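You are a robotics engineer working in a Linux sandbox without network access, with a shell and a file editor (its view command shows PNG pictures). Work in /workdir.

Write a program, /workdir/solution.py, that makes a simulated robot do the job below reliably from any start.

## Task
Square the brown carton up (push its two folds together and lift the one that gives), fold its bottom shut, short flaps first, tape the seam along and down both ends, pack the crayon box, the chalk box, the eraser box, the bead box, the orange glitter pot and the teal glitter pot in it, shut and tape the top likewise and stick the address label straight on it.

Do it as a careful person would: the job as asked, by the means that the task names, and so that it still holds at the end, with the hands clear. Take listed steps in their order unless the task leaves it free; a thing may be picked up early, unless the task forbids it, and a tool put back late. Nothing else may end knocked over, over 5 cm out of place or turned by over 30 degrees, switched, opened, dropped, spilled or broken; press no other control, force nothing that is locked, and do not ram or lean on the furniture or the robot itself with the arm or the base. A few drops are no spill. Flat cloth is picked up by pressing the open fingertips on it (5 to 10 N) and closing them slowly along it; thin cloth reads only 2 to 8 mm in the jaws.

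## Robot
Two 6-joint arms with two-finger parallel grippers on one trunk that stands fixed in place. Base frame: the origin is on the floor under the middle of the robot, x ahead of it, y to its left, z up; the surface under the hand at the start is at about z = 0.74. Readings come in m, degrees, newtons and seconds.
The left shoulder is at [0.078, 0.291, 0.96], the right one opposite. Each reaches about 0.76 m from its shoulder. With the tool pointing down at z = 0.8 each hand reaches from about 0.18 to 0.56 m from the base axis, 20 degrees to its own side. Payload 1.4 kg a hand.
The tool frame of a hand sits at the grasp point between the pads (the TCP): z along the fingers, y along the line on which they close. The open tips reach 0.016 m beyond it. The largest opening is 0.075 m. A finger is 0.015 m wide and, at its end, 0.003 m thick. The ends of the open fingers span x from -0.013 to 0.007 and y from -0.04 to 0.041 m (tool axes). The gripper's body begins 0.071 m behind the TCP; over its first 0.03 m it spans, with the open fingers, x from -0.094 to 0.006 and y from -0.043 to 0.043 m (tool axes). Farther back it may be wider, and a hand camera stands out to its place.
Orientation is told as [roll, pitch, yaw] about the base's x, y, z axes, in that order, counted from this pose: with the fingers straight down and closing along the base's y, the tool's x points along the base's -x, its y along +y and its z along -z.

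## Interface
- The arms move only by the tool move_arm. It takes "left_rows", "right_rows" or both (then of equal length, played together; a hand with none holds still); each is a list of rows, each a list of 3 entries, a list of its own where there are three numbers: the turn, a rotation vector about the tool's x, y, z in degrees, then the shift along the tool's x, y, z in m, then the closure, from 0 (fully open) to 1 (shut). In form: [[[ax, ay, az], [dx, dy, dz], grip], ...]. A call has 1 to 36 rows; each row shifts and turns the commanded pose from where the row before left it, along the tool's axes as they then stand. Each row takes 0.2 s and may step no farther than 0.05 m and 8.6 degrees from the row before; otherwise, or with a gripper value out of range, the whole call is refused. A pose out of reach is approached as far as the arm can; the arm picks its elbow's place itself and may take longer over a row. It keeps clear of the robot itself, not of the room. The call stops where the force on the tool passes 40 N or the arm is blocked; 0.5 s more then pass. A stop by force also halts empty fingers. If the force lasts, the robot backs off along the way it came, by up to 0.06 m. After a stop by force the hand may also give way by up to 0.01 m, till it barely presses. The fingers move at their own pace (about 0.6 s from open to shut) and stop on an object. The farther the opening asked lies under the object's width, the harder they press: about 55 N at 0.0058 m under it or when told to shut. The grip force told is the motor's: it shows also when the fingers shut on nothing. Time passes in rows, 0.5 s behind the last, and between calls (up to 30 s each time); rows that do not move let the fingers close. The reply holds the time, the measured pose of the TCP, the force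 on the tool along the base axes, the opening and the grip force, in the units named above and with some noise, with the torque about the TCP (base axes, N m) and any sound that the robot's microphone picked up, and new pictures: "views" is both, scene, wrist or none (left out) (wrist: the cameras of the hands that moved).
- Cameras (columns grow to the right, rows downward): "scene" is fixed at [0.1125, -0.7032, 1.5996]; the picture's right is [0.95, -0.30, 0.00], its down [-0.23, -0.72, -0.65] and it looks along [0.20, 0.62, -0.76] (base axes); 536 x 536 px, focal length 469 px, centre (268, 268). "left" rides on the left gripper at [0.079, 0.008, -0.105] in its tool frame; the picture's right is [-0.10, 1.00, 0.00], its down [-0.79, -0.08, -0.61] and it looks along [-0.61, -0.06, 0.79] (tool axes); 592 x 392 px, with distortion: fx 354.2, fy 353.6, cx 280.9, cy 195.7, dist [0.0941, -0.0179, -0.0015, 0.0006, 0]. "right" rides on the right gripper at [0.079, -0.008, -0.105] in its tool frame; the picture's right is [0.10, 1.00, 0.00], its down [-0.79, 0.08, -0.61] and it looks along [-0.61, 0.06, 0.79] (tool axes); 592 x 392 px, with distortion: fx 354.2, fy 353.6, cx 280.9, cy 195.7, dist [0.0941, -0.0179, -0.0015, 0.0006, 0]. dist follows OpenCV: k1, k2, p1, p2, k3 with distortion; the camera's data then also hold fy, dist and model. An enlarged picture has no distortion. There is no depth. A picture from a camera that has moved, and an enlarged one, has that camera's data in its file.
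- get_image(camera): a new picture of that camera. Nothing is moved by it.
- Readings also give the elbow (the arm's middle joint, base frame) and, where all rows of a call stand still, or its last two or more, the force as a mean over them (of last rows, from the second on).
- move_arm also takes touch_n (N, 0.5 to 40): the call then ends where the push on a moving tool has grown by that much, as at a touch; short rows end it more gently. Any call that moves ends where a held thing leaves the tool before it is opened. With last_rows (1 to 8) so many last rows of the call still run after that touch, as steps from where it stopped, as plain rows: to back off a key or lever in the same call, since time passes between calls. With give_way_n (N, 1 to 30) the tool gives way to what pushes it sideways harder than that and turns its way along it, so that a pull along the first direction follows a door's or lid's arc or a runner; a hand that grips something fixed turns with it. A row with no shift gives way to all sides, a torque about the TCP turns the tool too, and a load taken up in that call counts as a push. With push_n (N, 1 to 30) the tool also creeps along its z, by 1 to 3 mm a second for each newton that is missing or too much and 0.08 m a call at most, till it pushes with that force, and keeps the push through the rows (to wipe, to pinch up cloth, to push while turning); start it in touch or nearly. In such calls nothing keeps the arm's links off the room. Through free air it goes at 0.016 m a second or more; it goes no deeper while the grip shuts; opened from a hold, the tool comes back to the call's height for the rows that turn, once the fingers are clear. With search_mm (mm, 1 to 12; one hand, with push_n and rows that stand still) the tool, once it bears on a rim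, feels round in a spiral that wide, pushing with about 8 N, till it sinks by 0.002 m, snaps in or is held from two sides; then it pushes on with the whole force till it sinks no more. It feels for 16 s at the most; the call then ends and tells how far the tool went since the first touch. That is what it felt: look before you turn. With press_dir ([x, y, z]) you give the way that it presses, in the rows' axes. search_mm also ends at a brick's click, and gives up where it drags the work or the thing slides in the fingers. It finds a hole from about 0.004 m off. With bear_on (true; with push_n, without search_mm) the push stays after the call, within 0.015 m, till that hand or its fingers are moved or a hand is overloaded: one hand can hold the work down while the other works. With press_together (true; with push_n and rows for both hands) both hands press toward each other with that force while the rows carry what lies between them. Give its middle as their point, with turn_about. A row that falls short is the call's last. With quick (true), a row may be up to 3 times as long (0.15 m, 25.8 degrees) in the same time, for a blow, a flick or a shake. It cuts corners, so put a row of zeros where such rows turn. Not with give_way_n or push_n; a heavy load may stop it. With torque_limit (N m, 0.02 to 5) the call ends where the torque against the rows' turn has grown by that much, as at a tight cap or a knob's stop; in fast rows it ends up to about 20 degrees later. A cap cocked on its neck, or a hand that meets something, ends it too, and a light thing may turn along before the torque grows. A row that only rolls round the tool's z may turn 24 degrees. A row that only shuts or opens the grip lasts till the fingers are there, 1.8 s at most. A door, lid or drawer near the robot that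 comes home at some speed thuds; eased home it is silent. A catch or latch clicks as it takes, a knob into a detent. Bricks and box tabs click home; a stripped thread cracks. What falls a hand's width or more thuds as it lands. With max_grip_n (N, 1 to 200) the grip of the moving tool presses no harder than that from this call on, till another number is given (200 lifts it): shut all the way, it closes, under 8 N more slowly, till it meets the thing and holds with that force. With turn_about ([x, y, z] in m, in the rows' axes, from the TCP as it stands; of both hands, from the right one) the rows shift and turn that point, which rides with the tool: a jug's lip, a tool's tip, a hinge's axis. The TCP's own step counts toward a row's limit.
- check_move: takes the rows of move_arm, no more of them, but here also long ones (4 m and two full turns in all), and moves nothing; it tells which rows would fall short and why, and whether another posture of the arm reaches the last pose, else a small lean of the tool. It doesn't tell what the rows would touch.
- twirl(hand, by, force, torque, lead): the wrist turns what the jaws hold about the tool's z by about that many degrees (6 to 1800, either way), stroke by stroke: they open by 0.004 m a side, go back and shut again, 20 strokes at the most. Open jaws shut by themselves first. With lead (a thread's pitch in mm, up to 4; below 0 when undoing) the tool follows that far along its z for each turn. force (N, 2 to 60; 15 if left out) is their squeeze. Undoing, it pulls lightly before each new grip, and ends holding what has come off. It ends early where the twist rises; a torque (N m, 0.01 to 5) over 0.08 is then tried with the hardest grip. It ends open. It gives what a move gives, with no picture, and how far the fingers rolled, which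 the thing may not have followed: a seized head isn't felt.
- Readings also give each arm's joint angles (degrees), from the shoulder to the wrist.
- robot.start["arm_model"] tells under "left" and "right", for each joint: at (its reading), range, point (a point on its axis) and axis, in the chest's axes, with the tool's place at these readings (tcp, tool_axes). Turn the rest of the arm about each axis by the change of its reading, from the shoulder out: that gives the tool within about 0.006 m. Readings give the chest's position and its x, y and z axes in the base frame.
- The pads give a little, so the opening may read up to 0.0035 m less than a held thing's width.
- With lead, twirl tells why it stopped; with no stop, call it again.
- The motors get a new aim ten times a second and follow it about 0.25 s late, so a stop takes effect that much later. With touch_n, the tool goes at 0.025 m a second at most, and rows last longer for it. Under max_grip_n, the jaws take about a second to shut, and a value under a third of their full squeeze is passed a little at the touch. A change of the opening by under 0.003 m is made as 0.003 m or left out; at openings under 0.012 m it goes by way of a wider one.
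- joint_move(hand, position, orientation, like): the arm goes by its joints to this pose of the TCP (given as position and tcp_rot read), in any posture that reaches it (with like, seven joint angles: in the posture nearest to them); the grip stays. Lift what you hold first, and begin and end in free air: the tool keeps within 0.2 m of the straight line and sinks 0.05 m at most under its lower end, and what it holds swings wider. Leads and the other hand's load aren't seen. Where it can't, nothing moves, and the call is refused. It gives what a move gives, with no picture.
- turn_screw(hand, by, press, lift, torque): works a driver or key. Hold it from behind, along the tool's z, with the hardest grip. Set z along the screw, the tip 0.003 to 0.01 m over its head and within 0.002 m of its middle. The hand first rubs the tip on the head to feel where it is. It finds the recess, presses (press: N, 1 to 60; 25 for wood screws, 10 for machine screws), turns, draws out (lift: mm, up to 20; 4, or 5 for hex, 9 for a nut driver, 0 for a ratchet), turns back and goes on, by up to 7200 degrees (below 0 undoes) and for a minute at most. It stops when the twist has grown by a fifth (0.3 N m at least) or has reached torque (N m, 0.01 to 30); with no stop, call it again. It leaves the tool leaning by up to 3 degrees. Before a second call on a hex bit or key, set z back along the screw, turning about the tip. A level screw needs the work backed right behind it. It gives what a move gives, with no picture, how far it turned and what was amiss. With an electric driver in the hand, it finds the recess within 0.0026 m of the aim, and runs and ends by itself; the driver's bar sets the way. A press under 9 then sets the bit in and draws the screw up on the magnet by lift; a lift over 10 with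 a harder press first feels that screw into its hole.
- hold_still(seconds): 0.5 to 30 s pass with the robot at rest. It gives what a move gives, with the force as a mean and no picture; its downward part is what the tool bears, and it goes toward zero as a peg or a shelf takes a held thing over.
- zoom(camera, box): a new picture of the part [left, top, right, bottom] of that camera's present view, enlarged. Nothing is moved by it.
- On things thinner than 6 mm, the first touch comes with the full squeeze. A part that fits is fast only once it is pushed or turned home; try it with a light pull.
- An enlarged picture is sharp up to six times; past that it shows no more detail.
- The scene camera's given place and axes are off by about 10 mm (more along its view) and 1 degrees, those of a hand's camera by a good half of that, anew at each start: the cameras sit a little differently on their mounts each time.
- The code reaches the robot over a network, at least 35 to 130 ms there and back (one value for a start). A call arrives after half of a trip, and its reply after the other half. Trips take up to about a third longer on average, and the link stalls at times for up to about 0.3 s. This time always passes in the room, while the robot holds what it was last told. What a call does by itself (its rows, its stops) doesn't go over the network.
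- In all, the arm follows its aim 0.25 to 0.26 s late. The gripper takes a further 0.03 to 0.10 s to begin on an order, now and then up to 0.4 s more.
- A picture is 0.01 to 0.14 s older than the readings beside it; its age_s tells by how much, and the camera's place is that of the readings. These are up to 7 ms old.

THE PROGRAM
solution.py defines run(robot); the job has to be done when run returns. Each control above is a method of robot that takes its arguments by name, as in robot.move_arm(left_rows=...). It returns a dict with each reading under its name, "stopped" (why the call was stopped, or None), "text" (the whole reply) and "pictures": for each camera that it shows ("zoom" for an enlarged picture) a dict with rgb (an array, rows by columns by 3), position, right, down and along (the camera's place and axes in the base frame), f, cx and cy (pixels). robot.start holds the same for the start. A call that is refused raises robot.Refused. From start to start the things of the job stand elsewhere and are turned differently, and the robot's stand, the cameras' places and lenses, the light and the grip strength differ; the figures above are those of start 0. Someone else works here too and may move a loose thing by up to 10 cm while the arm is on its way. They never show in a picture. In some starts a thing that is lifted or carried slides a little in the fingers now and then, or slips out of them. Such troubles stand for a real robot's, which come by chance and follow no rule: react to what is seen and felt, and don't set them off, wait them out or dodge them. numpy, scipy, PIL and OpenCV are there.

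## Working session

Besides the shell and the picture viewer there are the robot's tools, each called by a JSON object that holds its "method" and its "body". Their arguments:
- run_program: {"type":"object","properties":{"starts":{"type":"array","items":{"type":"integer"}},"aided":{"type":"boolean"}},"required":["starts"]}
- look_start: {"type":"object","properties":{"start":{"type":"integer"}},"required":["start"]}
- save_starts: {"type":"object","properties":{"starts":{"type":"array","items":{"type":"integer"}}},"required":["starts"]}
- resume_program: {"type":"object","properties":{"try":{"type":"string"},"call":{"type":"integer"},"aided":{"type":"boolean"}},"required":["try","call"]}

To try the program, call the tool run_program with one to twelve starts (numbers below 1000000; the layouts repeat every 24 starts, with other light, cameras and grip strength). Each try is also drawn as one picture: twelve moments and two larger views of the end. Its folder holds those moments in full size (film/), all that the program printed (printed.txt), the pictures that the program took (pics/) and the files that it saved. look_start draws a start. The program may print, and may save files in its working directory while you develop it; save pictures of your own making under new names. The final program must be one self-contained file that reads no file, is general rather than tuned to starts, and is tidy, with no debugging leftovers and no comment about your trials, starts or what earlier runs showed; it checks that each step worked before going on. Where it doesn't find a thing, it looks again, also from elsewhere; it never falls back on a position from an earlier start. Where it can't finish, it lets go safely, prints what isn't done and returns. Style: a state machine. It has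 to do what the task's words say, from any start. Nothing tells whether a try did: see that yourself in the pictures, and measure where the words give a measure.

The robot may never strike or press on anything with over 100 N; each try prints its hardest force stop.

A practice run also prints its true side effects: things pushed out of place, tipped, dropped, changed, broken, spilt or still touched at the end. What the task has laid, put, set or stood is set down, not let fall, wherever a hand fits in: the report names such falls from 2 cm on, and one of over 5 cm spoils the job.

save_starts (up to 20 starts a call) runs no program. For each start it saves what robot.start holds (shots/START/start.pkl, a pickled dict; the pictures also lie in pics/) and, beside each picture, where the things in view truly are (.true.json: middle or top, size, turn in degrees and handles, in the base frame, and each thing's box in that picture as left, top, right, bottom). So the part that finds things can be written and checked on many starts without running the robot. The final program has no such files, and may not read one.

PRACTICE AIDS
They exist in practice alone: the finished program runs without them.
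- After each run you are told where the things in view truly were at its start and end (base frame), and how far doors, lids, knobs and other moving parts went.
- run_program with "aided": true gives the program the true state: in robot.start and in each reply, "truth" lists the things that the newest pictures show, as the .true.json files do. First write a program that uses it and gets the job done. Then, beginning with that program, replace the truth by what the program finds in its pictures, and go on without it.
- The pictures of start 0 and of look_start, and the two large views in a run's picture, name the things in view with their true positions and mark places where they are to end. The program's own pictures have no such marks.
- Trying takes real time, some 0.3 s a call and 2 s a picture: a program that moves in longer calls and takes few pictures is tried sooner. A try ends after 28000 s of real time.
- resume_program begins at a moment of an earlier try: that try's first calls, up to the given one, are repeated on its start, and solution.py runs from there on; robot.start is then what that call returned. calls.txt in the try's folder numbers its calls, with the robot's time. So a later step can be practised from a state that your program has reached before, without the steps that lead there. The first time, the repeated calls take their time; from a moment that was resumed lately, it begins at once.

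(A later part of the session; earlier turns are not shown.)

```bash
cd /workdir; cat src/g1_square.py src/g6_label.py; cat dev/off.py; cat dev/s.sh dev/r.sh
```

```text
# ---------------------------------------------------------------- sliding, squaring and standing up

FLAT = block(BASE, (-.18, -.1215, 0), (.18, .1215, .013))
FLAT_PRESSES = [(vec(*a, .012), vec(*b, .012)) for a, b in (
    ((-.15, 0), (.15, 0)), ((-.08, 0), (.15, 0)), ((-.15, .09), (.15, -.09)), ((-.15, -.09), (.15, .09)), ((-.15, .09), (.15, .09)),
    ((-.15, -.09), (.15, -.09)), ((-.08, .09), (.08, -.09)), ((-.08, -.09), (.08, .09)), ((.07, -.09), (.07, .09)))]
CARTON_CLAMPS = [(vec(-LONG / 2 - .003, 0, -.015), vec(LONG / 2 + .003, 0, -.015))] + [
    (vec(x, SHORT / 2 + .003, -.015), vec(x, -SHORT / 2 - .003, -.015)) for x in (-.05, -.02, 0, .02, .05)]


def sliding_way(start, goal, shape, card):
    """Frames from one place to another, bent away from the card. `shape` is the thing's block in its frame."""
    way = [start]
    steps = int(max(norm(goal.p - start.p) / .02, abs(wrap(goal.yaw - start.yaw)) / 8)) + 1
    for step in range(steps):
        way.append(start.toward(goal, (step + 1) / steps))
        while gap(moved(shape, way[-1]), [card]) < .012:
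            way[-1] = way[-1].shifted(-.003 * X)
    return way


def slide(body, way, shape, pairs):
    """Slide a thing through frames with a fingertip of each hand, at the best of these pairs of points, as far as the
    arms allow. The flat carton is pressed from above. The opened one is pressed from two sides, and best behind its
    middle, or else its front edge digs in. Returns the frame that it has come to."""
    touched = [[TABLE_TOP, moved(shape, frame)] for frame in way]
    plans = []
    for pair in pairs + [pair[::-1] for pair in pairs]:
        spots = np.array([frame @ np.array(pair) for frame in way])
        apart = (spots[:, 0] - spots[:, 1])[:, 1] > -.03
        ahead = 0 if shape is FLAT else dot(spots[0].mean(0) - way[0].p, unit(way[-1].p - way[0].p))
        if apart[:2].all():
            rooms = [body.rooms(hand, spots[:, k], body.surroundings, touched) for k, hand in enumerate(HANDS)]
            least = np.minimum.accumulate(np.where(apart, np.min([room.max(1) for room in rooms], 0), -9))
            count = int((least > 6).sum())
            liking = .01 * least[count - 1] + .3 * min(spots[:max(count, 1), :, 0].min(), .34) - 5 * max(ahead, -.02)
            plans.append((count + liking, count, spots, rooms))
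    for _, count, spots, rooms in sorted(plans, key=lambda plan: -plan[0]):
        if count < 2:
            break
        pushes = np.tile(-Z, (count, 2, 1)) if shape is FLAT else unit(spots[:count, ::-1] - spots[:count])
        poses = [[tip_at(*both) for both in zip(spots[:, k], smoothest(rooms[k][:count], -25 * pushes[:, k] @ ATTITUDES[:, :, 2].T))]
                 for k in range(2)]
        gaps = [body.clearance("left", body.left.angles(left)[None], [], body.right.angles(right), 0)[0]
                for left, right in zip(*poses)]
        count = int((np.minimum.accumulate(gaps) > .003).sum())
        if count < 2:
            continue
        log("  slide", count, "of", len(way), ints(1000 * way[0].local(spots[0]).ravel()), ints(1000 * np.array(gaps)))
        first, last = ([poses[k][n].shifted(-.018 * pushes[n, k]) for k in range(2)] for n in (0, count - 1))
        for hand, pose in zip(HANDS, first):
            body.approach(hand, pose.shifted(.015 * Z), 1, 0)
        body.move(*([first[k], poses[k][0]] for k in range(2)), speed=.04)
        if shape is FLAT:
            body.drag(poses[0][:count], poses[1][:count], 4)
        else:
            body.clamp(poses[0][:count], poses[1][:count], 9)
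        body.move(*([(pose, FREE), pose.shifted(.02 * Z)] for pose in last), speed=.06)
        return way[count - 1]
    raise Trouble("the carton cannot be slid")


class Squaring:
    """The left fingertip backs the fold that stays; the right one pushes the other fold, lifts it and leads
    it over the top, well beyond square, because the board springs back.

    The layers part only if both folds are pushed just between them. So each hand slides in on the table,
    leaning so far, and with its jaws so wide, that the leading edge of a fingertip is at that height."""

    OPENING = ((28, 7), (36, 6), (46, 5), (60, 4), (75, 3), (90, 3), (105, 3))
    PITCHES = (-20, -10, 0, 10, 20, 30)

    def __init__(self, body, flat):
        self.body, self.flat, self.pitch, self.room = body, flat, {}, 99.0
        for hand, keys in (("left", lambda: [self.above("left"), *map(self.backing, (15, 75, 105)), *self.retreat("left")]),
                           ("right", lambda: [self.above("right"), self.finger("right", .2, .003, 30),
                                              *map(self.leading, (25, 60, 90, 134)), *self.retreat("right")])):
            ways = []
            for self.pitch[hand] in self.PITCHES:
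                ways.append(keys())
            rooms = body.easiest(hand, ways, [body.things["card"], body.things["feeder"]], width=0)
            best = np.argmin(crowding(rooms[:, None], 14) + np.abs(self.PITCHES))
            self.pitch[hand], self.room = self.PITCHES[best], min(self.room, rooms[best])

    def finger(self, hand, x, z, lean):
        R, pitch = rot(Z, 90) @ rot(X, lean) @ DOWN, self.pitch[hand]
        return self.flat @ tip_at(vec(x, 0, z) - .007 * abs(sin(pitch)) * R[:, 2], R @ rot(Y, pitch))

    def above(self, hand, height=.05):
        return self.finger(hand, -.197, height, -35) if hand == "left" else self.finger(hand, .203, height, 30)

    @staticmethod
    def fold(corner):
        """Where the fold that stays is: once its wall is steep it is pushed along, to keep the other in reach."""
        return np.interp(corner, (70, 105), (-.18, -.115))

    def backing(self, corner):
        return self.finger("left", self.fold(corner) - .004, np.interp(corner, (60, 85), (.003, .012)), -35 - 10 * (corner - 15) / 90)

    def leading(self, corner):
        return self.finger("right", self.fold(corner) + LONG + SHORT * cos(corner) + .002 * sin(corner),
                           .002 + SHORT * sin(corner), np.interp(corner, (30, 60, 90, 135), (18, 25, 40, 35)))

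    def retreat(self, hand):
        if hand == "left":
            return [self.finger("left", self.fold(105) - x, z, lean)
                    for x, z, lean in ((.034, .02, -45), (.074, .06, -35), (.12, .1, -25))]
        return [self.leading(134).shifted(self.flat.R @ vec(x, 0, z)) for x, z in ((.01, .03), (.06, .075), (.16, .09))]

    def lying(self, corner, fold=-.115):
        middle = vec(fold + LONG / 2 + SHORT / 2 * cos(corner), 0, SKIN + SHORT / 2 * sin(corner))
        return Carton(self.flat @ Pose(middle, rot(X, 90)), corner, OPEN, OPEN)

    def reach(self, width):
        self.body.travel("left", self.above("left"), 1)
        self.body.travel("right", self.above("right"), closure(width))

    def pop(self, force):
        """Push the folds together and lift one; tell whether it gave, and else lay it down again."""
        body, along = self.body, self.flat.R[:, 0]
        left, right = (lambda *key, hand=hand: self.finger(hand, *key) for hand in HANDS)
        body.move(self.above("left", .015), self.above("right", .017))
        body.settle("left", "right")
        body.move([(self.above("left", .001), -2 * Z), left(-.184, .001, -35), *[force * along - Z] * 2],
                  [(self.above("right", .003), -2.5 * Z), right(.188, .003, 30), *[-force * along - 1.5 * Z] * 2], speed=.04)
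        flat_span = norm(body.left.tip - body.right.tip); arms("pressed %.1f" % (1000 * flat_span))
        for x, z, lean in ((.186, .03, 20), (.184, .041, 18), (.181, .052, 18), (.178, .063, 18)):
            body.move(right=(right(x, z, lean), -force * along), speed=.035); arms("lifted %.1f" % (1000 * norm(body.left.tip - body.right.tip)))
            if norm(body.left.tip - body.right.tip) < flat_span - .003:
                return True
        body.move([3 * along, (self.above("left", .015), FREE)],
                  [(right(.188, .008, 30), -3 * along), (self.above("right", .017), FREE)], speed=.05)
        return False

    def open(self):
        body, along = self.body, self.flat.R[:, 0]
        body.move([(self.backing(corner), force * along) for corner, force in self.OPENING],
                  [(self.leading(corner), 1, -force * along - 3 * Z * (corner > 70)) for corner, force in self.OPENING],
                  speed=.07); dbg("at 105")
        body.move([(pose, FREE) for pose in self.retreat("left")], -3.5 * Z)
        body.move(right=[self.leading(corner) for corner in (115, 125, 134)], speed=.08); dbg("at 134")
        body.move(right=[(pose, FREE) for pose in self.retreat("right")], speed=.1)


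class StandingUp:
    """A hand pinches the open flap that lies on top, lifts the carton by it and stands it on its other end.

    The hand has to come from above. So its lower finger first tips the carton up until the flap is in line with
    the jaws (parts -1 to 0 of the way); only then do they shut."""

    DEPTH = .048
    PARTS = (.1, .2, .3, .4, .5, .6, .7, .8, .9, 1)

    def __init__(self, body, hand, side, lying, upright):
        self.body, self.hand, self.arm = body, hand, body.arms[hand]
        self.start, self.end = lying.hinge(side), upright.hinge(side)
        self.turn = wrap(heading(self.end.R[:, 1]) - heading(self.start.R[:, 1]))
        self.corners = self.start.local(corners_of(lying.hull))
        self.pivot = vec(self.corners[:, 0].max(), 0, self.corners[:, 2].min())
        options = [(slope, lean, flip, skew, along) for slope in (15, 25, 35, 45) for lean in (-15, 0, 15) for flip in (1, -1)
                   for skew in range(-60, 61, 15) for along in (-.02, .02)]
        rooms = np.minimum(
            body.easiest(hand, [[self.before(option), self.pose(-1, option)] for option in options], lying.flaps_up(side), width=WIDEST),
            body.easiest(hand, [[self.pose(part, option) for part in (0, .35, .6, .9, 1)] for option in options],
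                         body.surroundings, width=.02))
        best = np.argmin(crowding(rooms[:, None], 12) + [1.5 * slope - .6 * lean + .3 * abs(skew) for slope, lean, _, skew, _ in options])
        self.option, self.room = options[best], rooms[best]

    def opening(self, part, option):
        return 0 if part > 0 else min(self.DEPTH * np.tan(np.radians(8 - part * (option[0] - 8))) + .02 - .015 * part, WIDEST)

    def pose(self, part, option):
        slope, lean, flip, skew, along = option
        tipped = slope - 8
        pitch = np.interp(part, [-1, 0, .7, 1], [0, tipped, 85, 90])
        R = rot(Z, self.turn * np.interp(part, [.25, .9], [0, 1])) @ self.start.R @ rot(Y, -pitch)
        p = self.start @ (self.pivot - rot(Y, -min(pitch, tipped)) @ self.pivot)
        p += np.interp(part, [.1, .9], [0, 1]) * (self.end.p - p)
        p[2] = TABLE - (self.corners @ R[2]).min() + np.interp(part, [0, .1, .7, .9, 1], [0, .025, .033, .017, 0])
        bend = np.interp(part, [0, .1, 1], [0, 8, lean])
        edge = Pose(p, R @ rot(Y, -bend)) @ Pose(FLAP * Z, rot(Y, -np.interp(part, [-1, 0, .1], [slope, 8, 0])))
        above = max(self.opening(part, option) / 2 - SKIN, 0)
        return edge @ tip_at(vec(-above, along, -self.DEPTH), axes(sin(skew) * Y - cos(skew) * Z, y=flip * X))

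    def before(self, option):
        return self.pose(-1, option).shifted(.055 * self.start.R[:, 2] + (.0005 * option[0] - .02) * Z)

    def move(self, way, **more):
        self.body.move(**{self.hand: way}, **more)

    def stand(self):
        log("  stand", self.option, round(self.room))
        way = [(self.pose(part, self.option), closure(self.opening(part, self.option))) for part in (-1, -.75, -.5, -.25, 0)]
        self.body.approach(self.hand, self.before(self.option), way[0][1], 0)
        self.move([way[0][0].shifted(-.003 * Z), *way, 1, 1, 1], speed=.06); dbg("pinched")
        if not .001 < self.arm.width < .008:
            raise Trouble("the flap is not between the jaws")
        self.move([self.pose(part, self.option) for part in self.PARTS], speed=.1, spin=30); dbg("stood")
        self.body.settle(self.hand, tries=1)
        self.move([closure(.04)] * 3)
        self.move(self.arm.aimed.shifted(.06 * Z), speed=.08)


# ---------------------------------------------------------------- the label
#
# The label's frame: x from the end that stands out of the feeder to the other, z up.

LABEL = vec(.114, .076)
LABEL_HEIGHT, FREE_LENGTH = TABLE + .075, .101
LAYING = (48, 38, 28, 18, 10)


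def feeder_under(label):
    return block(label, (-.033, -.06, -.075), (.085, .06, -.001))


def put_finger(body, hand, points, carton, force, partners):
    """Press shut fingertips on the lid at the first of these points; give tool axes that suit them all."""
    arm = body.arms[hand]
    R = body.attitude(hand, [points[0] + .03 * Z, *points[::-1]], [TABLE_TOP] + body.surroundings,
                      [[carton.hull]] * (len(points) + 1), partners)
    if arm.force.any():
        body.move(**{hand: [FREE, arm.aimed.shifted(.04 * Z)]}, speed=.08)
    body.approach(hand, tip_at(points[0] + .025 * Z, R), 1, 0)
    body.move(**{hand: [tip_at(points[0], R), -force * Z]}, speed=.05)
    return R


class Labelling:
    """The right hand pinches the label's free end, draws it off, and lays it from its other end on.

    The pinch has a bearing in the label's plane and one or the other finger on top. The hand cannot be
    held level, so the held end is pitched and twisted, at the feeder and over the lid, as far as needed."""

    def __init__(self, body, label, carton):
        self.body, self.label, self.carton = body, label, carton
        others = [TABLE_TOP] + [thing for name, thing in body.things.items() if name not in ("carton", "feeder")]
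        at_feeder = [(pitch, twist) for pitch in (0, 10, 20, 30, 40) for twist in (0, 10, 20, 30, 38)]
        at_lid = [(turn, pitch, twist) for turn in (0, 180) for pitch in (20, 30, 40) for twist in (0, 10, 20, 28)]
        steep, plans = ATTITUDES[ATTITUDES[:, 2, 2] < -.6][::2], []
        for pinch in [(bearing, flip) for bearing in range(-100, 101, 10) for flip in (1, -1)]:
            picks = body.easiest("right", [self.drawing(pinch, *bend) for bend in at_feeder], others + [carton.hull],
                                 width=.02, touched=[feeder_under(label)])
            lays = body.easiest("right", [[self.choose(pinch, *bend).pose(LAYING[0], .012), self.pose(LAYING[-1]), self.off(.03)]
                                          for bend in at_lid], others + [feeder_under(label)], width=.01,
                                touched=[carton.hull])
            pick_costs = crowding(picks[:, None], 14) + [.01 * pitch ** 2 + .02 * twist ** 2 for pitch, twist in at_feeder]
            lay_costs = crowding(lays[:, None], 14) + [.005 * pitch ** 2 + .1 * twist ** 2 for _, pitch, twist in at_lid]
            pick, lay = pick_costs.argmin(), lay_costs.argmin()
            if min(picks[pick], lays[lay]) > -3:
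                self.choose(pinch, *at_lid[lay])
                pin = body.ease("left", tip_at(self.pin, steep), width=0, touched=[carton.hull],
                                partner=body.right.angles(self.pose(LAYING[-1]))).max()
                plans.append((pick_costs[pick] + lay_costs[lay] + crowding(vec(pin), 16), pinch, at_feeder[pick], at_lid[lay]))
        if not plans:
            raise Trouble("the label is out of reach")
        _, pinch, pick, lay = min(plans)
        log("  label", min(plans))
        self.way = self.drawing(pinch, *pick)
        self.choose(pinch, *lay)

    @staticmethod
    def holding(point, pinch, pitch, twist):
        """The hand in the label's axes, with the middle of the held end at a point."""
        bearing, flip = pinch
        R = rot(Y, pitch) @ rot(X, -np.sign(bearing) * twist) @ rot(Z, bearing) @ axes(X, y=flip * Z)
        return tip_at(point - .021 * np.clip(bearing / 40, -1, 1) * Y, R)

    def drawing(self, pinch, pitch, twist):
        """The hand before the label, on it, and drawing it out and up."""
        on = self.holding(-.045 * X, pinch, pitch, twist)
        return [self.label @ on.shifted(by) for by in
                (-.03 * unit(on.R[:, 2] * vec(1, 1, 0)), 0, vec(-.02, 0, .015), vec(-.005, 0, .11))]

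    def choose(self, pinch, turn, pitch, twist):
        self.hold = pinch, pitch, twist
        self.place = self.aim = self.carton.pose @ level(0, -.028, HINGE_HEIGHT[LEFT] + SKIN, turn)
        return self

    @property
    def pin(self):
        return self.place @ vec(.032, 0, .001) + .012 * self.carton.pose.R[:, 1]

    def pose(self, slope, above=0.0):
        """The hand while the label slopes down to its place on the lid."""
        pinch, pitch, twist = self.hold
        held = vec(LABEL[0] / 2 - FREE_LENGTH * cos(slope), 0, FREE_LENGTH * sin(slope) + above + .0003 * twist)
        return self.aim @ self.holding(held, pinch, max(pitch, slope - 18), twist)

    def off(self, distance):
        """The hand when it has slid so far off the laid label."""
        pose = self.pose(LAYING[-1])
        return pose.shifted(distance * (unit(-pose.R[:, 2] * vec(1, 1, 0) - self.place.R[:, 0]) + .27 * Z))

    def take(self):
        body = self.body
        before, on, *drawn = self.way
        body.approach("right", before, closure(.03), 0)
        body.move(right=on, speed=.05)
        body.settle("right")
        body.move(right=[1] * 4)
        body.move(right=drawn, speed=.04)
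        body.right.carry(self.holding(np.zeros(3), self.hold[0], 0, 0).inverse(), vec((.04, 0, -.02, .045), (.08, 0, -.045, .045)))

    def bring(self):
        self.body.travel("right", self.pose(LAYING[0], .05), pace=.7)
        self.body.right.carry()
        self.lower()

    def lower(self):
        """Until the far end just lies on the lid, where it does not stick yet."""
        self.body.move(right=self.pose(LAYING[0], .012), speed=.08)
        self.body.settle("right")
        self.body.move(right=[self.pose(slope) for slope in LAYING[:3]], speed=.04)
        self.body.settle("right", tries=1)

    def correct(self, seen):
        """Lift it off again and lay it so that what is seen comes to its place."""
        self.body.move(right=self.pose(LAYING[1], .012), speed=.04)
        self.aim = self.place @ seen.inverse() @ self.aim
        self.lower()

    def stick(self):
        body = self.body
        body.move(right=[self.pose(slope) for slope in LAYING[3:]], speed=.04)
        put_finger(body, "left", [self.pin], self.carton, 7, [body.right.q])
        body.move(right=[closure(.016)] * 3)
        body.move(right=self.off(.045), speed=.04)
        body.move(left=[FREE, body.left.aimed.shifted(.04 * Z)], speed=.08)
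        body.park("left", "right")

    def smooth(self):
        """The left hand holds the carton while the right one strokes the label down, from the middle line out."""
        body = self.body
        strokes = [[self.place @ vec(x, y, .001) for x in (.048, -.08)] for y in (0, -.025, .025)]
        ends = [point for stroke in strokes for point in stroke]
        put_finger(body, "left", [self.carton.pose @ vec(0, .055, HINGE_HEIGHT[LEFT] + SKIN)], self.carton, 10,
                   body.right.angles(stack([tip_at(point, pointing(60, 25)) for point in ends])))
        R = put_finger(body, "right", ends, self.carton, 6, [body.left.q])
        for k, (start, end) in enumerate(strokes):
            if k:
                body.move(right=[tip_at(start + .015 * Z, R), tip_at(start, R), -6 * Z], speed=.08)
            body.move(right=(tip_at(end, R), 2 * unit(end - start) - 6 * Z), speed=.06); log("   stroke", ints(1000 * self.place.local(body.right.tip)))
            body.move(right=(tip_at(end + .015 * Z, R), FREE), speed=.08)
        body.move(left=[FREE, body.left.aimed.shifted(.04 * Z)], speed=.08)
import sys,json,glob,pickle; sys.path.insert(0,'/workdir/tmp')
from lib import *
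np.set_printoptions(precision=3, suppress=True, linewidth=200)
class FakeRobot:
    def __init__(s,n=12): s.start=pickle.load(open('/workdir/shots/%d/start.pkl'%n,'rb'))
def fake_body():
    b=Body(FakeRobot())
    for h,a in b.arms.items(): a.q=a.aim=a.angles(PARK[h])
    return b
def truth(n):
    T={}
    for f in sorted(glob.glob('/workdir/shots/%d/pics/*.true.json'%n)):
        j=json.load(open(f))
        for t in (j['things'] if isinstance(j,dict) else j): T[t['name']]=t
    return T
def log(*a): print(*a)
def ints(v): return '(' + ','.join('%d' % round(x) for x in v) + ')'
import lib; lib.log=log
def why(b,h,poses,obstacles=(),width=None):
    out=[]
    for P in poses:
        q=b.arms[h].angles(P); m,r=b.arms[h].balls(q[None],width); s='j%s:%.0f'%(ints(q),room_in_joints(q))
        if len(obstacles):
            d=np.array([distance_to(o,m[0])-r for o in obstacles]); k=np.unravel_index(d.argmin(),d.shape); s+=' o%d b%d %.0f'%(k[0],k[1],1000*d.min())
        out.append(s)
    print('   ',' | '.join(out))
lib.ints=ints; lib.dbg=lib.arms=lambda *a,**k: None
EDGE={0:.18,1:.25,2:.20,3:.26,4:.33,5:.31,6:.30,7:.29,8:.27,9:.26,10:.27,11:.34,12:.24,13:.20,14:.30,15:.31,16:.22,17:.38,18:.31,19:.19,20:.30,21:.30,22:.2,23:.21}
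def work_spot_of(n):
    x=float(np.clip(.47,EDGE[n]+.125,max(EDGE[n]+.30,.45))); return x,-.05-.5*max(x-.47,0),-38
def flat_truth(T):
    if 'brown carton' in T: t=T['brown carton']; return level(*t['centre'][:2],TABLE,t['yaw'])@level(.0732,0,0,0)
    t=T['brown carton back wall']; return level(*t['centre'][:2],TABLE,heading(t['axis'])+90)@level(-.0765,0,0,0)
import zlib
def _unpack(o):
    if isinstance(o, dict): return {k: _unpack(v) for k, v in o.items()}
    if isinstance(o, list): return [_unpack(v) for v in o]
    if isinstance(o, tuple):
        if o[0] == '__nt__': return getattr(lib,o[1])(*_unpack(o[2]))
        if o[0] == '__t__': return tuple(_unpack(o[1]))
        x = object.__new__(getattr(lib,o[1])); x.__dict__.update(_unpack(o[2])); return x
    return o
def load_job(path):
    calls, packed, truth = pickle.loads(zlib.decompress(open(glob.glob('/workdir/runs/'+path+'*')[0],'rb').read()))
    job=_unpack(packed); b=job.eyes.body=job.body; b.left,b.right=b.arms['left'],b.arms['right']; return job
#!/bin/bash
# dev/s.sh RUNNUMBER : states and troubles of all starts of a run
cd /workdir/runs; for d in $1_*; do echo "--- $d: $(grep '^== ' $d/log.txt | awk '{printf "%s%s ", $2, $3}' | sed 's/find_carton#0 calibrate#12 //')"; grep -h "TROUBLE\|^end\|Error\|tape seen" $d/log.txt | sed 's/(the readings are from//' | cut -c1-200; grep -h '!!' $d/log.txt | grep -v "heard: rip\|heard: snap" | cut -c1-130; done
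#!/bin/bash
# dev/r.sh RUNDIR [from-call [to-call]] : short log
cd /workdir/runs/$1; python3 /workdir/dev/short.py log.txt | grep -v "heard: rip" | cut -c1-${W:-175} | awk -v a=${2:-0} -v b=${3:-99999} '{ if (match($0, /#[0-9]+/)) c=substr($0,RSTART+1,RLENGTH-1)+0; if (c>=a && c<=b) print }'
```

```bash
cd /workdir; cat > tmp/e.py <<'EOF'
exec(open('dev/ed.py').read())
sub('g2_flaps','SPAN, PINNED = (.07, -62, 1), 75','SPAN = .07, -62, 1')
sub('g2_flaps','''        start = min(carton.upper[LEFT], 52)
        keys = pinch_keys(start, *np.maximum((15, 33, 52, PINNED), start)) + [clear_of(PINNED, .02)]''','''        start, pinned = min(carton.upper[LEFT], 52), 75 if carton.lower == OPEN else 69
        keys = pinch_keys(start, *np.maximum((15, 33, 52, pinned), start)) + [clear_of(pinned, .02)]''')
sub('g2_flaps','((PINNED, .052), (90, .048))','((pinned, .052), (90, .048))')
sub('g2_flaps','(PINNED - 9, PINNED - 5, 90)], partners, upright=600)\n        self.pin = [tip_at(point, R) for point in pin]','(pinned - 9, pinned - 5, 90)], partners, upright=600)\n        self.pin, self.pinned = [tip_at(point, R) for point in pin], pinned')
sub('g2_flaps','folded([LEFT], PINNED)','folded([LEFT], self.pinned)')
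EOF
python3 tmp/e.py; sed -i 's/dict(make_room=9, place_flat=5)/dict(make_room=9, place_flat=6, turn=7, pack=6, crease=6, centre=7, stand_up=6)/' dev/devlib.py
cat src/*.py > tmp/lib.py; ls runs/129_start29/d*pot*.pkl runs/129_start45/; ls runs/*/d*_box0.pkl runs/*/d*_pot0.pkl | wc -l; cat dev/data.py | head -40; W=200 dev/r.sh 129_start45 80 | head -40
```

```text
runs/129_start29/d0844_orange_glitter_pot0.pkl
runs/129_start29/d0844_orange_glitter_pot1.pkl
runs/129_start29/d0875_teal_glitter_pot0.pkl
runs/129_start29/d0875_teal_glitter_pot1.pkl
runs/129_start29/d0880_teal_glitter_pot0.pkl
runs/129_start29/d0886_teal_glitter_pot0.pkl
runs/129_start29/d0886_teal_glitter_pot1.pkl
runs/129_start29/d0891_teal_glitter_pot0.pkl
runs/129_start29/d0897_teal_glitter_pot0.pkl
runs/129_start29/d0897_teal_glitter_pot1.pkl
runs/129_start29/d0902_teal_glitter_pot0.pkl
runs/129_start29/d0908_teal_glitter_pot0.pkl
runs/129_start29/d0908_teal_glitter_pot1.pkl
runs/129_start29/d0913_teal_glitter_pot0.pkl

runs/129_start45/:
calls.txt
ck_0000_find_carton.pkl
ck_0015_calibrate.pkl
ck_0085_survey.pkl
ck_0112_survey.pkl
ck_0139_survey.pkl
ck_0166_survey.pkl
d0015_card0.pkl
d0089_card0.pkl
d0116_card0.pkl
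d0143_card0.pkl
film
film.png
log.txt
pics
printed.txt
s0015_card0.jpg
s0089_card0.jpg
s0110_trouble.jpg
s0116_card0.jpg
s0137_trouble.jpg
s0143_card0.jpg
s0164_trouble.jpg
solution.py
58
from off import *
import zlib
def load(f):
    raw=open(f,'rb').read()
    try: d=pickle.loads(raw)
    except Exception: d=pickle.loads(zlib.decompress(raw))
    c=object.__new__(Camera); c.rgb=cv2.imdecode(np.frombuffer(d['rgb'],np.uint8),1).astype(np.float32)
    c.pose=Pose(d['p'],d['R']); c.f=d['f']; c.c=d['c']; c.dist=d['dist']
    c.clear=np.ones(c.rgb.shape[:2],np.uint8)
    for h,(q,e,w) in d.get('q',{}).items():
        a=BODY.arms[h]; a.errors=e; m,r=a.balls(q[None],w); c.hide(m[0],r)
    return c,d
BODY=fake_body()
def save(name,ims,cols,scale=1.0):
    h=max(i.shape[0] for i in ims); w=max(i.shape[1] for i in ims); rows=(len(ims)+cols-1)//cols
    M=np.zeros((rows*h,cols*w,3),np.uint8)
    for k,i in enumerate(ims): M[k//cols*h:k//cols*h+i.shape[0],k%cols*w:k%cols*w+i.shape[1]]=np.clip(i,0,255)
    if scale!=1: M=cv2.resize(M,None,fx=scale,fy=scale,interpolation=cv2.INTER_AREA)
    cv2.imwrite('/workdir/tmp/'+name,M[...,::-1])
def aimed(c,p,r,n=160):
    R=axes(p-c.pose.p,x=c.pose.R[:,0]); u=(np.arange(n)-n/2+.5)/(n/2)*r/norm(p-c.pose.p)
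    rays=np.stack([*np.meshgrid(u,u),np.ones((n,n))],-1); px=c.project(c.pose.p+rays@R.T)
    return c.sample(px),c.shows(px).mean()
def scene_set(n,run='090'):
    """calibrated scene pictures of a dumped start, and its truth"""
    f='/workdir/tmp/set%d.pkl'%n
    L={g.split('/')[-1][6:-4]:load(g) for g in sorted(glob.glob('/workdir/runs/%s_start%d/d*.pkl'%(run,n)))}
    T=truth(n); T.update(L['full'][1]['truth']); flat=flat_truth(T)
    cams={k:c for k,(c,d) in L.items()}; c=cams['z45_5']; e=aligned_on_flat(c,flat) or aligned_on_flat(c,flat,70)
    err=lambda x: BASE.turned(from_rotvec(x[3:6]),c.pose.p).shifted(.01*x[:3])
    fl=lambda x: flat@level(0,0,0,.3*x[6])
    x=np.zeros(7) if e is None else least_squares(lambda x: np.r_[np.arcsinh(.5*edge_misfit(c.placed(err(x)@c.pose),e,fl(x)))/2.5,x],np.zeros(7)).x
    return {k:v.placed(err(x)@v.pose) for k,v in cams.items()},T,x
def true_place(T,name):
    key={'gun':'red tape gun','feeder':'address label','card':'leaflet'}.get(name,name)
    if key not in T: return None
    t=T[key]; P=level(*t['centre'][:2],TABLE,t['yaw']+(90 if name in('feeder','card') else 0))
    return P@level(-.0965,0,0,0) if name=='card' else P
def err(P,Q,period):
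    if Q is None or P is None: return '?'
   #84 flat (501,-18) -69.8
calibrated {'left': 11, 'right': 11} [0.1 0.3 0.3 0.3 0.6 0.5 0.1 0.6 0.4 1.2 0.4 0.8 0.3 0.2 0.4 0.4 0.9 0.3 0.5 0.3 0.5 0.5 0.7 0.4 0.4] [ 0.492 -0.     0.74 ] -69.07932312863242
== survey #85 t118 wall 103
   #89 card (800,92) 7 o0.81 c1.89 s0.75 
   #89 gun (611,-244) -9 o0.94 c1.67 s1.00 err (0,-5) 1 old
   #89 feeder (437,-424) -5 o1.00 c1.67 s1.00 err (-3,-3) -1
   #89 crayon box (479,320) 52 o0.23 c1.25 s1.00 err (-1,-9) -1
   #89 chalk box (349,293) 72 o0.33 c1.16 s1.00 err (-1,-6) 1
   #89 eraser box (380,417) 179 o0.33 c1.49 s1.00 err (0,-7) 0
   #89 bead box (480,419) -170 o0.31 c1.43 s1.00 err (-1,-8) 0
   #89 orange glitter pot (632,339) 0 o0.12 c1.08 s1.00 err (0,-7) 0
   #89 teal glitter pot (662,434) 0 o0.57 c1.50 s1.00 err (1,-5) 0
   #93 orange glitter pot (631,338) 0 o0.14 c1.33 s1.00 err (-1,-8) 0
   #97 orange glitter pot (695,-251) 0 o0.48 c0.42 s1.00 err (63,-597) 0
   #101 orange glitter pot (630,339) 0 o0.12 c1.32 s1.00 err (-2,-7) 0
   #105 orange glitter pot (844,-22) 0 o0.25 c0.14 s1.00 err (212,-368) 0
   #109 orange glitter pot o0.00 c0.00 s0.00 
#109 t171 trouble l (238,563,935) e(-4,1,1) r(0,0,1) f(0,0,2) w75 F6 L(10,-9,10) | r (132,-607,935) e(1,-5,1) r(0,0,0) f(0,0,3) w75 F2 L(-10,-9,10)
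   #110 trouble  
TROUBLE survey not to be seen: orange glitter pot @survey:2737
== survey #112 t173 wall 147
   #116 card (799,91) 6 o0.81 c1.89 s0.75 
   #116 gun (611,-244) -9 o0.94 c1.68 s1.00 err (0,-5) 1 old
   #116 feeder (437,-424) -5 o1.00 c1.67 s1.00 err (-3,-3) -1
   #116 crayon box (480,320) -128 o0.22 c1.23 s1.00 err (0,-9) -1
   #116 chalk box (348,293) 71 o0.33 c1.15 s1.00 err (-2,-6) 0
   #116 eraser box (380,417) 178 o0.32 c1.49 s1.00 err (0,-7) -1
   #116 bead box (480,419) 10 o0.29 c1.41 s1.00 err (-1,-8) 0
   #116 orange glitter pot (631,339) 0 o0.12 c1.08 s1.00 err (-1,-7) 0
   #116 teal glitter pot (662,434) 0 o0.57 c1.50 s1.00 err (1,-5) 0
   #120 orange glitter pot (631,338) 0 o0.13 c1.32 s1.00 err (-1,-8) 0
   #124 orange glitter pot (695,-250) 0 o0.43 c0.41 s1.00 err (63,-596) 0
   #128 orange glitter pot (630,339) 0 o0.13 c1.32 s1.00 err (-2,-7) 0
   #132 orange glitter pot (844,-21) 0 o0.25 c0.14 s1.00 err (212,-367) 0
   #136 orange glitter pot o0.00 c0.00 s0.00 
#136 t223 trouble l (243,560,934) e(1,-2,0) r(0,0,1) f(-1,0,1) w75 F7 L(10,-9,10) | r (132,-608,938) e(1,-6,4) r(0,0,0) f(0,0,1) w75 F5 L(-10,-9,10)
   #137 trouble  
TROUBLE survey not to be seen: orange glitter pot @survey:2737
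== survey #139 t225 wall 189
   #143 card (799,91) 7 o0.81 c1.89 s0.75 
```

```bash
cd /workdir/dev; cat > ../tmp/v.py <<'EOF'
import sys; sys.path.insert(0,'/workdir/dev')
from data import *
ims=[]
for f in ['129_start45/d0089_card0']:
    c,d=load('/workdir/runs/'+f+'.pkl')
    for n in ('orange glitter pot','teal glitter pot','crayon box'):
        p=vec(*d['truth'][n]['centre']); im,_=aimed(c,p,.06,200); ims.append(im); ims.append(255*np.dstack([COLOURS[n](im),is_table(im),is_white(im)]))
for f in ['129_start29/d0875_teal_glitter_pot0','129_start29/d0875_teal_glitter_pot1','129_start29/d0844_orange_glitter_pot0','129_start29/d0844_orange_glitter_pot1']:
    c,d=load('/workdir/runs/'+f+'.pkl'); n=f.split('_',2)[2][:-1].replace('_',' ')
    p=vec(*d['truth'][n]['centre']); im,_=aimed(c,p,.06,200); ims.append(im); ims.append(255*np.dstack([COLOURS[n](im),is_table(im),is_white(im)])*c.colours(p[None])[1][0])
save('m.png',ims,6)
EOF
python3 ../tmp/v.py; sed -n 1,155p ../src/c_cam.py | grep -n -A12 "def coloured\|def is_table\|def colour_gains"
```

```text
93:def coloured(rgb, hues, saturations, values=(0, 999)):
94-    h, s, v = hsv(rgb)
95-    return (((h - hues[0]) % 360 <= hues[1] - hues[0]) & (s >= saturations[0]) & (s <= saturations[1])
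96-            & (v >= values[0]) & (v <= values[1]))
97-
98-
99:def is_table(rgb):
100-    return coloured(rgb, (100, 170), (.11, .45), (35, 999))
101-
102-
103-def is_board(rgb):
104-    return coloured(rgb, (20, 46), (.25, .56), (110, 999))
105-
106-
107:def colour_gains(rgb):
108-    """The gains that give the table its usual green, or None where too little of it shows."""
109-    table = coloured(rgb, (98, 178), (.13, .4), (70, 999))
110-    return TABLE_GREEN / np.median(rgb[table], 0) if table.mean() > .08 else None
111-
112-
113-def grid(low, high, step, z):
114-    """Points on a level plane: rows run along x, columns along y."""
115-    x, y = np.meshgrid(np.arange(low[0], high[0], step), np.arange(low[1], high[1], step), indexing="ij")
116-    return np.stack([x, y, np.full_like(x, z)], -1)
117-
118-
119-Edges = namedtuple("Edges", "points pixels normals")
```

View /workdir/tmp/m.png

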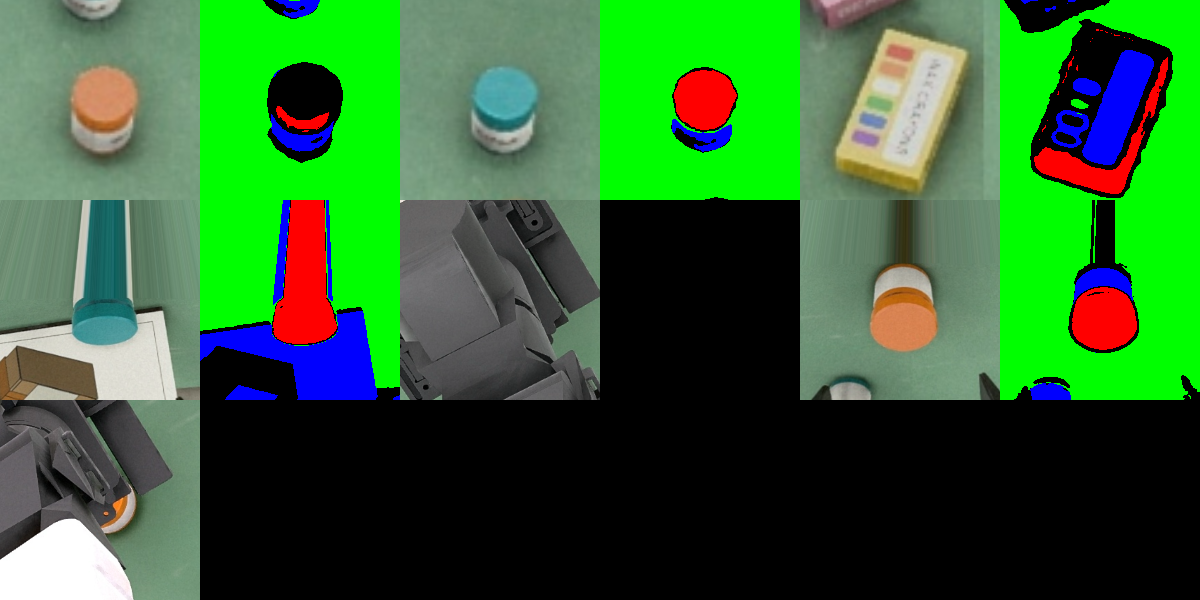

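```bash
cd /workdir/dev; cat > ../tmp/v.py <<'EOF'
import sys; sys.path.insert(0,'/workdir/dev')
from data import *
import os
fs=sorted(glob.glob('/workdir/runs/090_start*/d*full.pkl'))+sorted(glob.glob('/workdir/runs/129_start*/d00*card0.pkl'))
for f in fs:
    c,d=load(f); T=d['truth']
    if '090' in f: T={**truth(int(f.split('start')[1].split('/')[0])),**T}
    s=f.split('runs/')[1][:16]
    for n,top in (('orange glitter pot',.021),('crayon box',.01),('brown carton',.005)):
        if n not in T: s+=' | -'; continue
        p=vec(*T[n]['centre'])+top*Z
        im,_=aimed(c,p,{'o':.02,'c':.04,'b':.06}[n[0]],60); h,sat,v=hsv(im)
        m=coloured(im,(5,70),(.25,1),(80,999))
        if m.sum()<30: s+=' | none'; continue
        s+=' | h%s s%s v%s'%(ints(np.percentile(h[m],(10,50,90))),ints(100*np.percentile(sat[m],(10,50,90))),ints(np.percentile(v[m],(50,))))
    print(s)
EOF
python3 ../tmp/v.py
```

```text
090_start0/d0010 | h(22,25,43) s(33,58,62) v(227) | h(34,52,65) s(29,42,63) v(218) | -
090_start1/d0010 | h(25,27,34) s(37,65,70) v(250) | h(35,55,63) s(30,45,63) v(241) | h(30,32,32) s(40,42,43) v(191)
090_start10/d001 | h(23,25,30) s(42,67,69) v(249) | h(37,51,62) s(32,54,84) v(231) | h(30,32,32) s(40,41,42) v(186)
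090_start11/d001 | h(23,24,36) s(41,61,63) v(232) | h(29,53,64) s(28,36,53) v(222) | h(32,34,34) s(38,39,40) v(186)
090_start2/d0010 | h(24,25,32) s(30,59,82) v(122) | h(32,51,63) s(32,56,85) v(206) | h(31,32,34) s(37,39,40) v(189)
090_start3/d0010 | none | h(31,53,62) s(31,47,60) v(208) | h(30,31,31) s(40,42,43) v(196)
090_start4/d0010 | h(23,25,28) s(33,59,63) v(232) | h(26,48,59) s(35,52,70) v(231) | h(30,32,33) s(39,40,42) v(191)
090_start5/d0010 | h(23,24,29) s(41,65,68) v(250) | h(34,50,62) s(29,44,54) v(237) | h(32,33,34) s(37,39,39) v(190)
090_start6/d0010 | h(22,23,44) s(35,61,65) v(241) | h(28,48,61) s(30,44,55) v(240) | h(32,33,34) s(39,40,41) v(191)
090_start7/d0010 | h(22,23,33) s(36,55,59) v(229) | h(35,51,64) s(30,45,63) v(216) | h(32,33,34) s(39,40,41) v(185)
090_start8/d0010 | h(22,24,40) s(32,51,55) v(200) | h(27,49,64) s(26,33,45) v(199) | h(32,32,34) s(37,39,39) v(184)
090_start9/d0010 | h(26,27,33) s(36,68,71) v(248) | h(31,56,62) s(30,44,67) v(243) | h(29,30,31) s(40,42,43) v(193)
129_start25/d001 | h(21,23,30) s(42,60,69) v(228) | h(34,48,57) s(32,48,80) v(219) | h(31,32,33) s(38,39,40) v(191)
129_start25/d009 | h(21,22,30) s(43,59,62) v(230) | h(33,48,56) s(32,47,80) v(220) | h(32,32,33) s(38,39,40) v(190)
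129_start26/d001 | h(21,22,30) s(47,60,64) v(245) | h(30,48,58) s(34,47,71) v(239) | h(32,33,34) s(38,39,40) v(191)
129_start26/d009 | h(21,22,30) s(46,59,61) v(246) | h(31,48,57) s(32,45,69) v(238) | h(33,34,35) s(38,40,41) v(191)
129_start29/d001 | h(20,21,38) s(40,59,61) v(238) | h(30,46,57) s(32,44,54) v(236) | h(32,33,34) s(39,40,41) v(181)
129_start29/d008 | h(21,22,31) s(43,59,62) v(239) | h(30,47,58) s(33,46,59) v(235) | h(32,33,34) s(39,40,41) v(181)
129_start33/d001 | h(23,24,31) s(48,61,63) v(253) | h(25,47,57) s(35,46,60) v(245) | h(32,32,34) s(40,41,43) v(183)
129_start33/d008 | h(23,24,30) s(46,61,63) v(253) | h(29,48,56) s(35,48,62) v(244) | h(32,32,34) s(40,41,43) v(183)
129_start41/d001 | h(24,25,34) s(47,66,67) v(253) | h(34,50,58) s(37,63,89) v(238) | h(32,32,34) s(39,40,41) v(184)
129_start41/d008 | h(24,25,34) s(47,65,67) v(253) | h(34,51,57) s(38,63,90) v(239) | h(32,32,34) s(39,40,41) v(184)
129_start45/d001 | h(21,22,37) s(32,50,52) v(210) | h(24,49,63) s(28,35,45) v(202) | h(33,34,35) s(37,38,40) v(185)
129_start45/d008 | h(21,23,33) s(36,51,53) v(211) | h(29,51,63) s(28,36,46) v(202) | h(33,34,35) s(37,38,40) v(182)
```

```bash
cd /workdir; cat > tmp/e.py <<'EOF'
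exec(open('dev/ed.py').read())
sub('g7_see','''def is_white(rgb):''','''def is_orange(rgb):
    return coloured(rgb, (14, 35), (.57, 1), (150, 999)) | coloured(rgb, (14, 27), (.46, 1), (170, 999))


def is_yellow(rgb):
    return coloured(rgb, (41, 70), (.38, 1), (45, 999)) | coloured(rgb, (45, 62), (.3, 1), (160, 999))


def is_white(rgb):''')
sub('g7_see','''COLOURS = {"crayon box": hued((41, 70), (.38, 1)), "chalk box": is_bright_green,
           "eraser box": hued((250, 285), (.25, 1)), "bead box": hued((318, 352), (.14, .6)),
           "orange glitter pot": hued((14, 35), (.57, 1), (150, 999)), "teal glitter pot": hued((174, 196), (.42, 1))}''','''COLOURS = {"crayon box": is_yellow, "chalk box": is_bright_green,
           "eraser box": hued((250, 285), (.2, 1)), "bead box": hued((318, 352), (.14, .6)),
           "orange glitter pot": is_orange, "teal glitter pot": hued((174, 196), (.38, 1))}''')
EOF
python3 tmp/e.py; cat src/*.py > tmp/lib.py; cd dev; cat > ../tmp/v.py <<'EOF'
import sys; sys.path.insert(0,'/workdir/dev')
from data import *
import os
fs=sorted(f for f in glob.glob('/workdir/runs/1*/d*_box0.pkl')+glob.glob('/workdir/runs/1*/d*_pot0.pkl') if os.path.exists(f[:-5]+'1.pkl'))
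for f in fs:
    c,d=load(f); c1,_=load(f[:-5]+'1.pkl'); n=f.split('/')[-1][6:-5].replace('_',' '); t=d['truth'].get(n)
    if not t or 'yaw' not in t: continue
    T=level(*t['centre'][:2],TABLE,t['yaw']); s=f.split('runs/')[1][:26].ljust(27)+('old' if t['call']<d['call']-2 else '   ')
    for o in (.3,.1,0):
        L=Look([(tint(COLOURS[n],o),LOOKS[n].layers[0][1])],LOOKS[n].yaws)
        fit=locate([c,c1],L,T.shifted(vec(.004,-.004,0)),.006); F=fit.found
        s+=' | none' if F is None else ' | %s %d o%.2f c%.2f s%.2f'%(ints(1000*(F.p-T.p)[:2]),0 if 'pot' in n else wrap(F.yaw-T.yaw,180),*fit[1:])
    print(s)
EOF
python3 ../tmp/v.py
```

```text
110_start14/d0289_crayon_b     | (-5,-1) 0 o0.35 c1.17 s0.36 | (-5,-1) 0 o0.36 c1.10 s0.35 | (-6,-1) 0 o0.36 c1.07 s0.35
116_start14/d0372_crayon_b     | (-6,0) 0 o0.35 c1.15 s0.39 | (-6,0) 0 o0.35 c1.10 s0.38 | (-6,0) 0 o0.35 c1.06 s0.38
116_start14/d0398_chalk_bo     | (-6,2) 0 o0.20 c1.04 s0.44 | (-6,2) 0 o0.20 c0.94 s0.44 | (-6,2) 0 o0.20 c0.89 s0.44
116_start14/d0429_eraser_b     | (-5,0) -1 o0.37 c1.45 s0.56 | (-5,0) -2 o0.37 c1.34 s0.56 | (-5,0) -1 o0.37 c1.29 s0.55
116_start14/d0464_bead_box     | (-7,0) 0 o0.45 c1.54 s0.49 | (-7,0) 0 o0.46 c1.44 s0.49 | (-7,0) 0 o0.46 c1.40 s0.49
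116_start14/d0470_bead_box     | (-6,1) 0 o0.53 c1.59 s0.99 | (-6,1) 0 o0.53 c1.51 s0.99 | (-6,1) 0 o0.53 c1.46 s0.99
116_start14/d0506_orange_g     | (-4,2) 0 o0.70 c1.65 s1.67 | (-3,2) 0 o0.70 c1.60 s1.67 | (-3,2) 0 o0.70 c1.58 s1.67
116_start14/d0542_teal_gli     | (-6,0) 0 o0.72 c1.59 s1.94 | (-6,0) 0 o0.72 c1.57 s1.94 | (-6,0) 0 o0.72 c1.55 s1.95
120_start0/d0110_crayon_bo     | (1,-1) 0 o0.51 c1.61 s1.35 | (1,-1) 0 o0.51 c1.52 s1.35 | (1,-1) 0 o0.51 c1.47 s1.35
120_start0/d0135_teal_glit     | (2,3) 0 o0.65 c1.57 s2.00 | (2,3) 0 o0.65 c1.52 s2.00 | (2,3) 0 o0.65 c1.51 s2.00
120_start12/d0112_crayon_b     | (-6,-1) 0 o0.42 c1.53 s0.52 | (-6,-1) 0 o0.42 c1.42 s0.52 | (-7,-1) 0 o0.42 c1.37 s0.51
120_start12/d0137_orange_g     | (-2,-3) 0 o0.74 c1.67 s1.99 | (-2,-3) 0 o0.74 c1.65 s1.99 | (-2,-3) 0 o0.74 c1.63 s1.99
123_start0/d0113_crayon_bo     | (1,-1) 0 o0.51 c1.61 s1.34 | (1,-1) 0 o0.51 c1.52 s1.34 | (1,-1) 0 o0.51 c1.47 s1.34
123_start0/d0138_teal_glit     | (2,3) 0 o0.65 c1.57 s2.00 | (2,3) 0 o0.65 c1.53 s2.00 | (2,3) 0 o0.65 c1.51 s2.00
123_start12/d0116_crayon_b     | (-6,0) 0 o0.42 c1.51 s0.53 | (-6,0) 0 o0.42 c1.41 s0.53 | (-6,0) 0 o0.42 c1.35 s0.53
123_start12/d0139_orange_g     | (-2,-2) 0 o0.74 c1.69 s2.00 | (-2,-2) 0 o0.74 c1.66 s2.00 | (-2,-2) 0 o0.74 c1.64 s2.00
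123_start2/d0116_crayon_bo     | (-4,0) 0 o0.53 c1.49 s0.99 | (-4,0) 0 o0.53 c1.42 s0.99 | (-4,0) 0 o0.53 c1.39 s0.99
129_start25/d0121_bead_box     | (-4,0) 0 o0.51 c1.59 s1.20 | (-4,0) 0 o0.51 c1.50 s1.20 | (-4,0) 0 o0.51 c1.45 s1.20
129_start25/d0141_orange_g     | (-2,-1) 0 o0.67 c1.73 s1.77 | (-2,-1) 0 o0.67 c1.67 s1.77 | (-2,-1) 0 o0.67 c1.64 s1.77
129_start26/d0119_crayon_b     | (-6,0) 0 o0.43 c1.48 s0.77 | (-6,0) 0 o0.43 c1.38 s0.77 | (-6,0) 0 o0.43 c1.34 s0.77
129_start29/d0624_crayon_b     | (0,-1) 0 o0.42 c1.42 s0.51 | (1,-1) 0 o0.42 c1.32 s0.51 | (1,-1) 0 o0.42 c1.29 s0.50
129_start29/d0680_chalk_bo     | (1,-2) 0 o0.30 c1.31 s0.78 | (1,-2) 0 o0.30 c1.20 s0.78 | (1,-2) 0 o0.30 c1.15 s0.78
129_start29/d0734_eraser_b     | (0,0) 0 o0.35 c1.48 s0.70 | (0,0) 0 o0.35 c1.36 s0.70 | (0,0) 0 o0.35 c1.30 s0.70
129_start29/d0789_bead_box     | (2,1) -2 o0.36 c1.29 s1.19 | (2,1) -1 o0.36 c1.19 s1.17 | (2,1) -2 o0.36 c1.15 s1.18
129_start29/d0844_orange_g     | (5,2) 0 o0.62 c1.48 s1.05 | (5,2) 0 o0.62 c1.45 s1.05 | (5,2) 0 o0.62 c1.43 s1.05
129_start29/d0875_teal_gli     | (25,0) 0 o0.72 c0.74 s0.77 | (17,1) 0 o0.76 c0.89 s0.69 | (13,1) 0 o0.78 c0.96 s0.66
129_start29/d0886_teal_gli     | (23,0) 0 o0.70 c0.69 s0.73 | (15,0) 0 o0.74 c0.84 s0.66 | (11,1) 0 o0.77 c0.91 s0.61
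129_start29/d0897_teal_gli     | (24,-2) 0 o0.71 c0.79 s0.82 | (16,-2) 0 o0.75 c0.91 s0.74 | (14,-2) 0 o0.75 c0.96 s0.73
129_start29/d0908_teal_gli     | (22,-1) 0 o0.69 c0.76 s0.83 | (17,-1) 0 o0.72 c0.87 s0.78 | (15,0) 0 o0.72 c0.92 s0.75
129_start33/d0115_eraser_b     | (1,2) 1 o0.32 c1.22 s0.75 | (1,2) 0 o0.32 c1.13 s0.74 | (0,2) 0 o0.32 c1.08 s0.74
```

```bash
cd /workdir; cat > tmp/e.py <<'EOF'
exec(open('dev/ed.py').read())
sub('h_job','''        grip, _ = best_grip(body, name, eyes.places[name], to_pack)
        over_good(body, name, eyes.places[name], grip)
        if not eyes.confirm(name, "left"):
            return False
        self.in_hand = name''','''        grip, _ = best_grip(body, name, eyes.places[name], to_pack)
        low_camera = grip.tilt > (32 if is_round(GOODS[name]) else 46)
        if low_camera:
            body.travel("left", body.lookout("left", eyes.places[name].p, .2), 0)
        else:
            over_good(body, name, eyes.places[name], grip)
        if not eyes.confirm(name, "left"):
            return False
        if low_camera:
            over_good(body, name, eyes.places[name], grip)
        self.in_hand = name''')
EOF
python3 tmp/e.py; cat > dev/y4.py <<'EOF'
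SNAPS = True
def experiment(job, body):
    job.outcomes = getattr(job, 'outcomes', None)
    drive(job, ('tape',), 1)
EOF
ls runs/129_start33/ck* runs/129_start41/ck* | tr '\n' ' '; dev/b.sh dev/y4.py 129_start33/135 129_start41/191
```

```text
runs/129_start33/ck_0000_find_carton.pkl runs/129_start33/ck_0014_calibrate.pkl runs/129_start33/ck_0085_survey.pkl runs/129_start33/ck_0090_shift_gun.pkl runs/129_start33/ck_0111_make_room.pkl runs/129_start33/ck_0133_make_room.pkl runs/129_start33/ck_0134_place_flat.pkl runs/129_start33/ck_0135_square.pkl runs/129_start33/ck_0151_stand_up.pkl runs/129_start33/ck_0158_stand_up.pkl runs/129_start33/ck_0167_stand_up.pkl runs/129_start33/ck_0177_stand_up.pkl runs/129_start41/ck_0000_find_carton.pkl runs/129_start41/ck_0015_calibrate.pkl runs/129_start41/ck_0085_survey.pkl runs/129_start41/ck_0090_shift_gun.pkl runs/129_start41/ck_0112_make_room.pkl runs/129_start41/ck_0112_place_flat.pkl runs/129_start41/ck_0113_square.pkl runs/129_start41/ck_0129_stand_up.pkl runs/129_start41/ck_0140_true_up.pkl runs/129_start41/ck_0156_crease.pkl runs/129_start41/ck_0174_crease.pkl runs/129_start41/ck_0191_centre.pkl runs/129_start41/ck_0191_fold.pkl runs/129_start41/ck_0256_tape.pkl runs/129_start41/ck_0285_review.pkl runs/129_start41/ck_0294_centre.pkl runs/129_start41/ck_0309_centre.pkl runs/129_start41/ck_0323_centre.pkl runs/129_start41/ck_0323_fold.pkl runs/129_start41/ck_0348_review.pkl runs/129_start41/ck_0357_centre.pkl resume: runs/129_start33/ck_0135_square.pkl at 211.0
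resume: runs/129_start41/ck_0191_centre.pkl at 337.9
```

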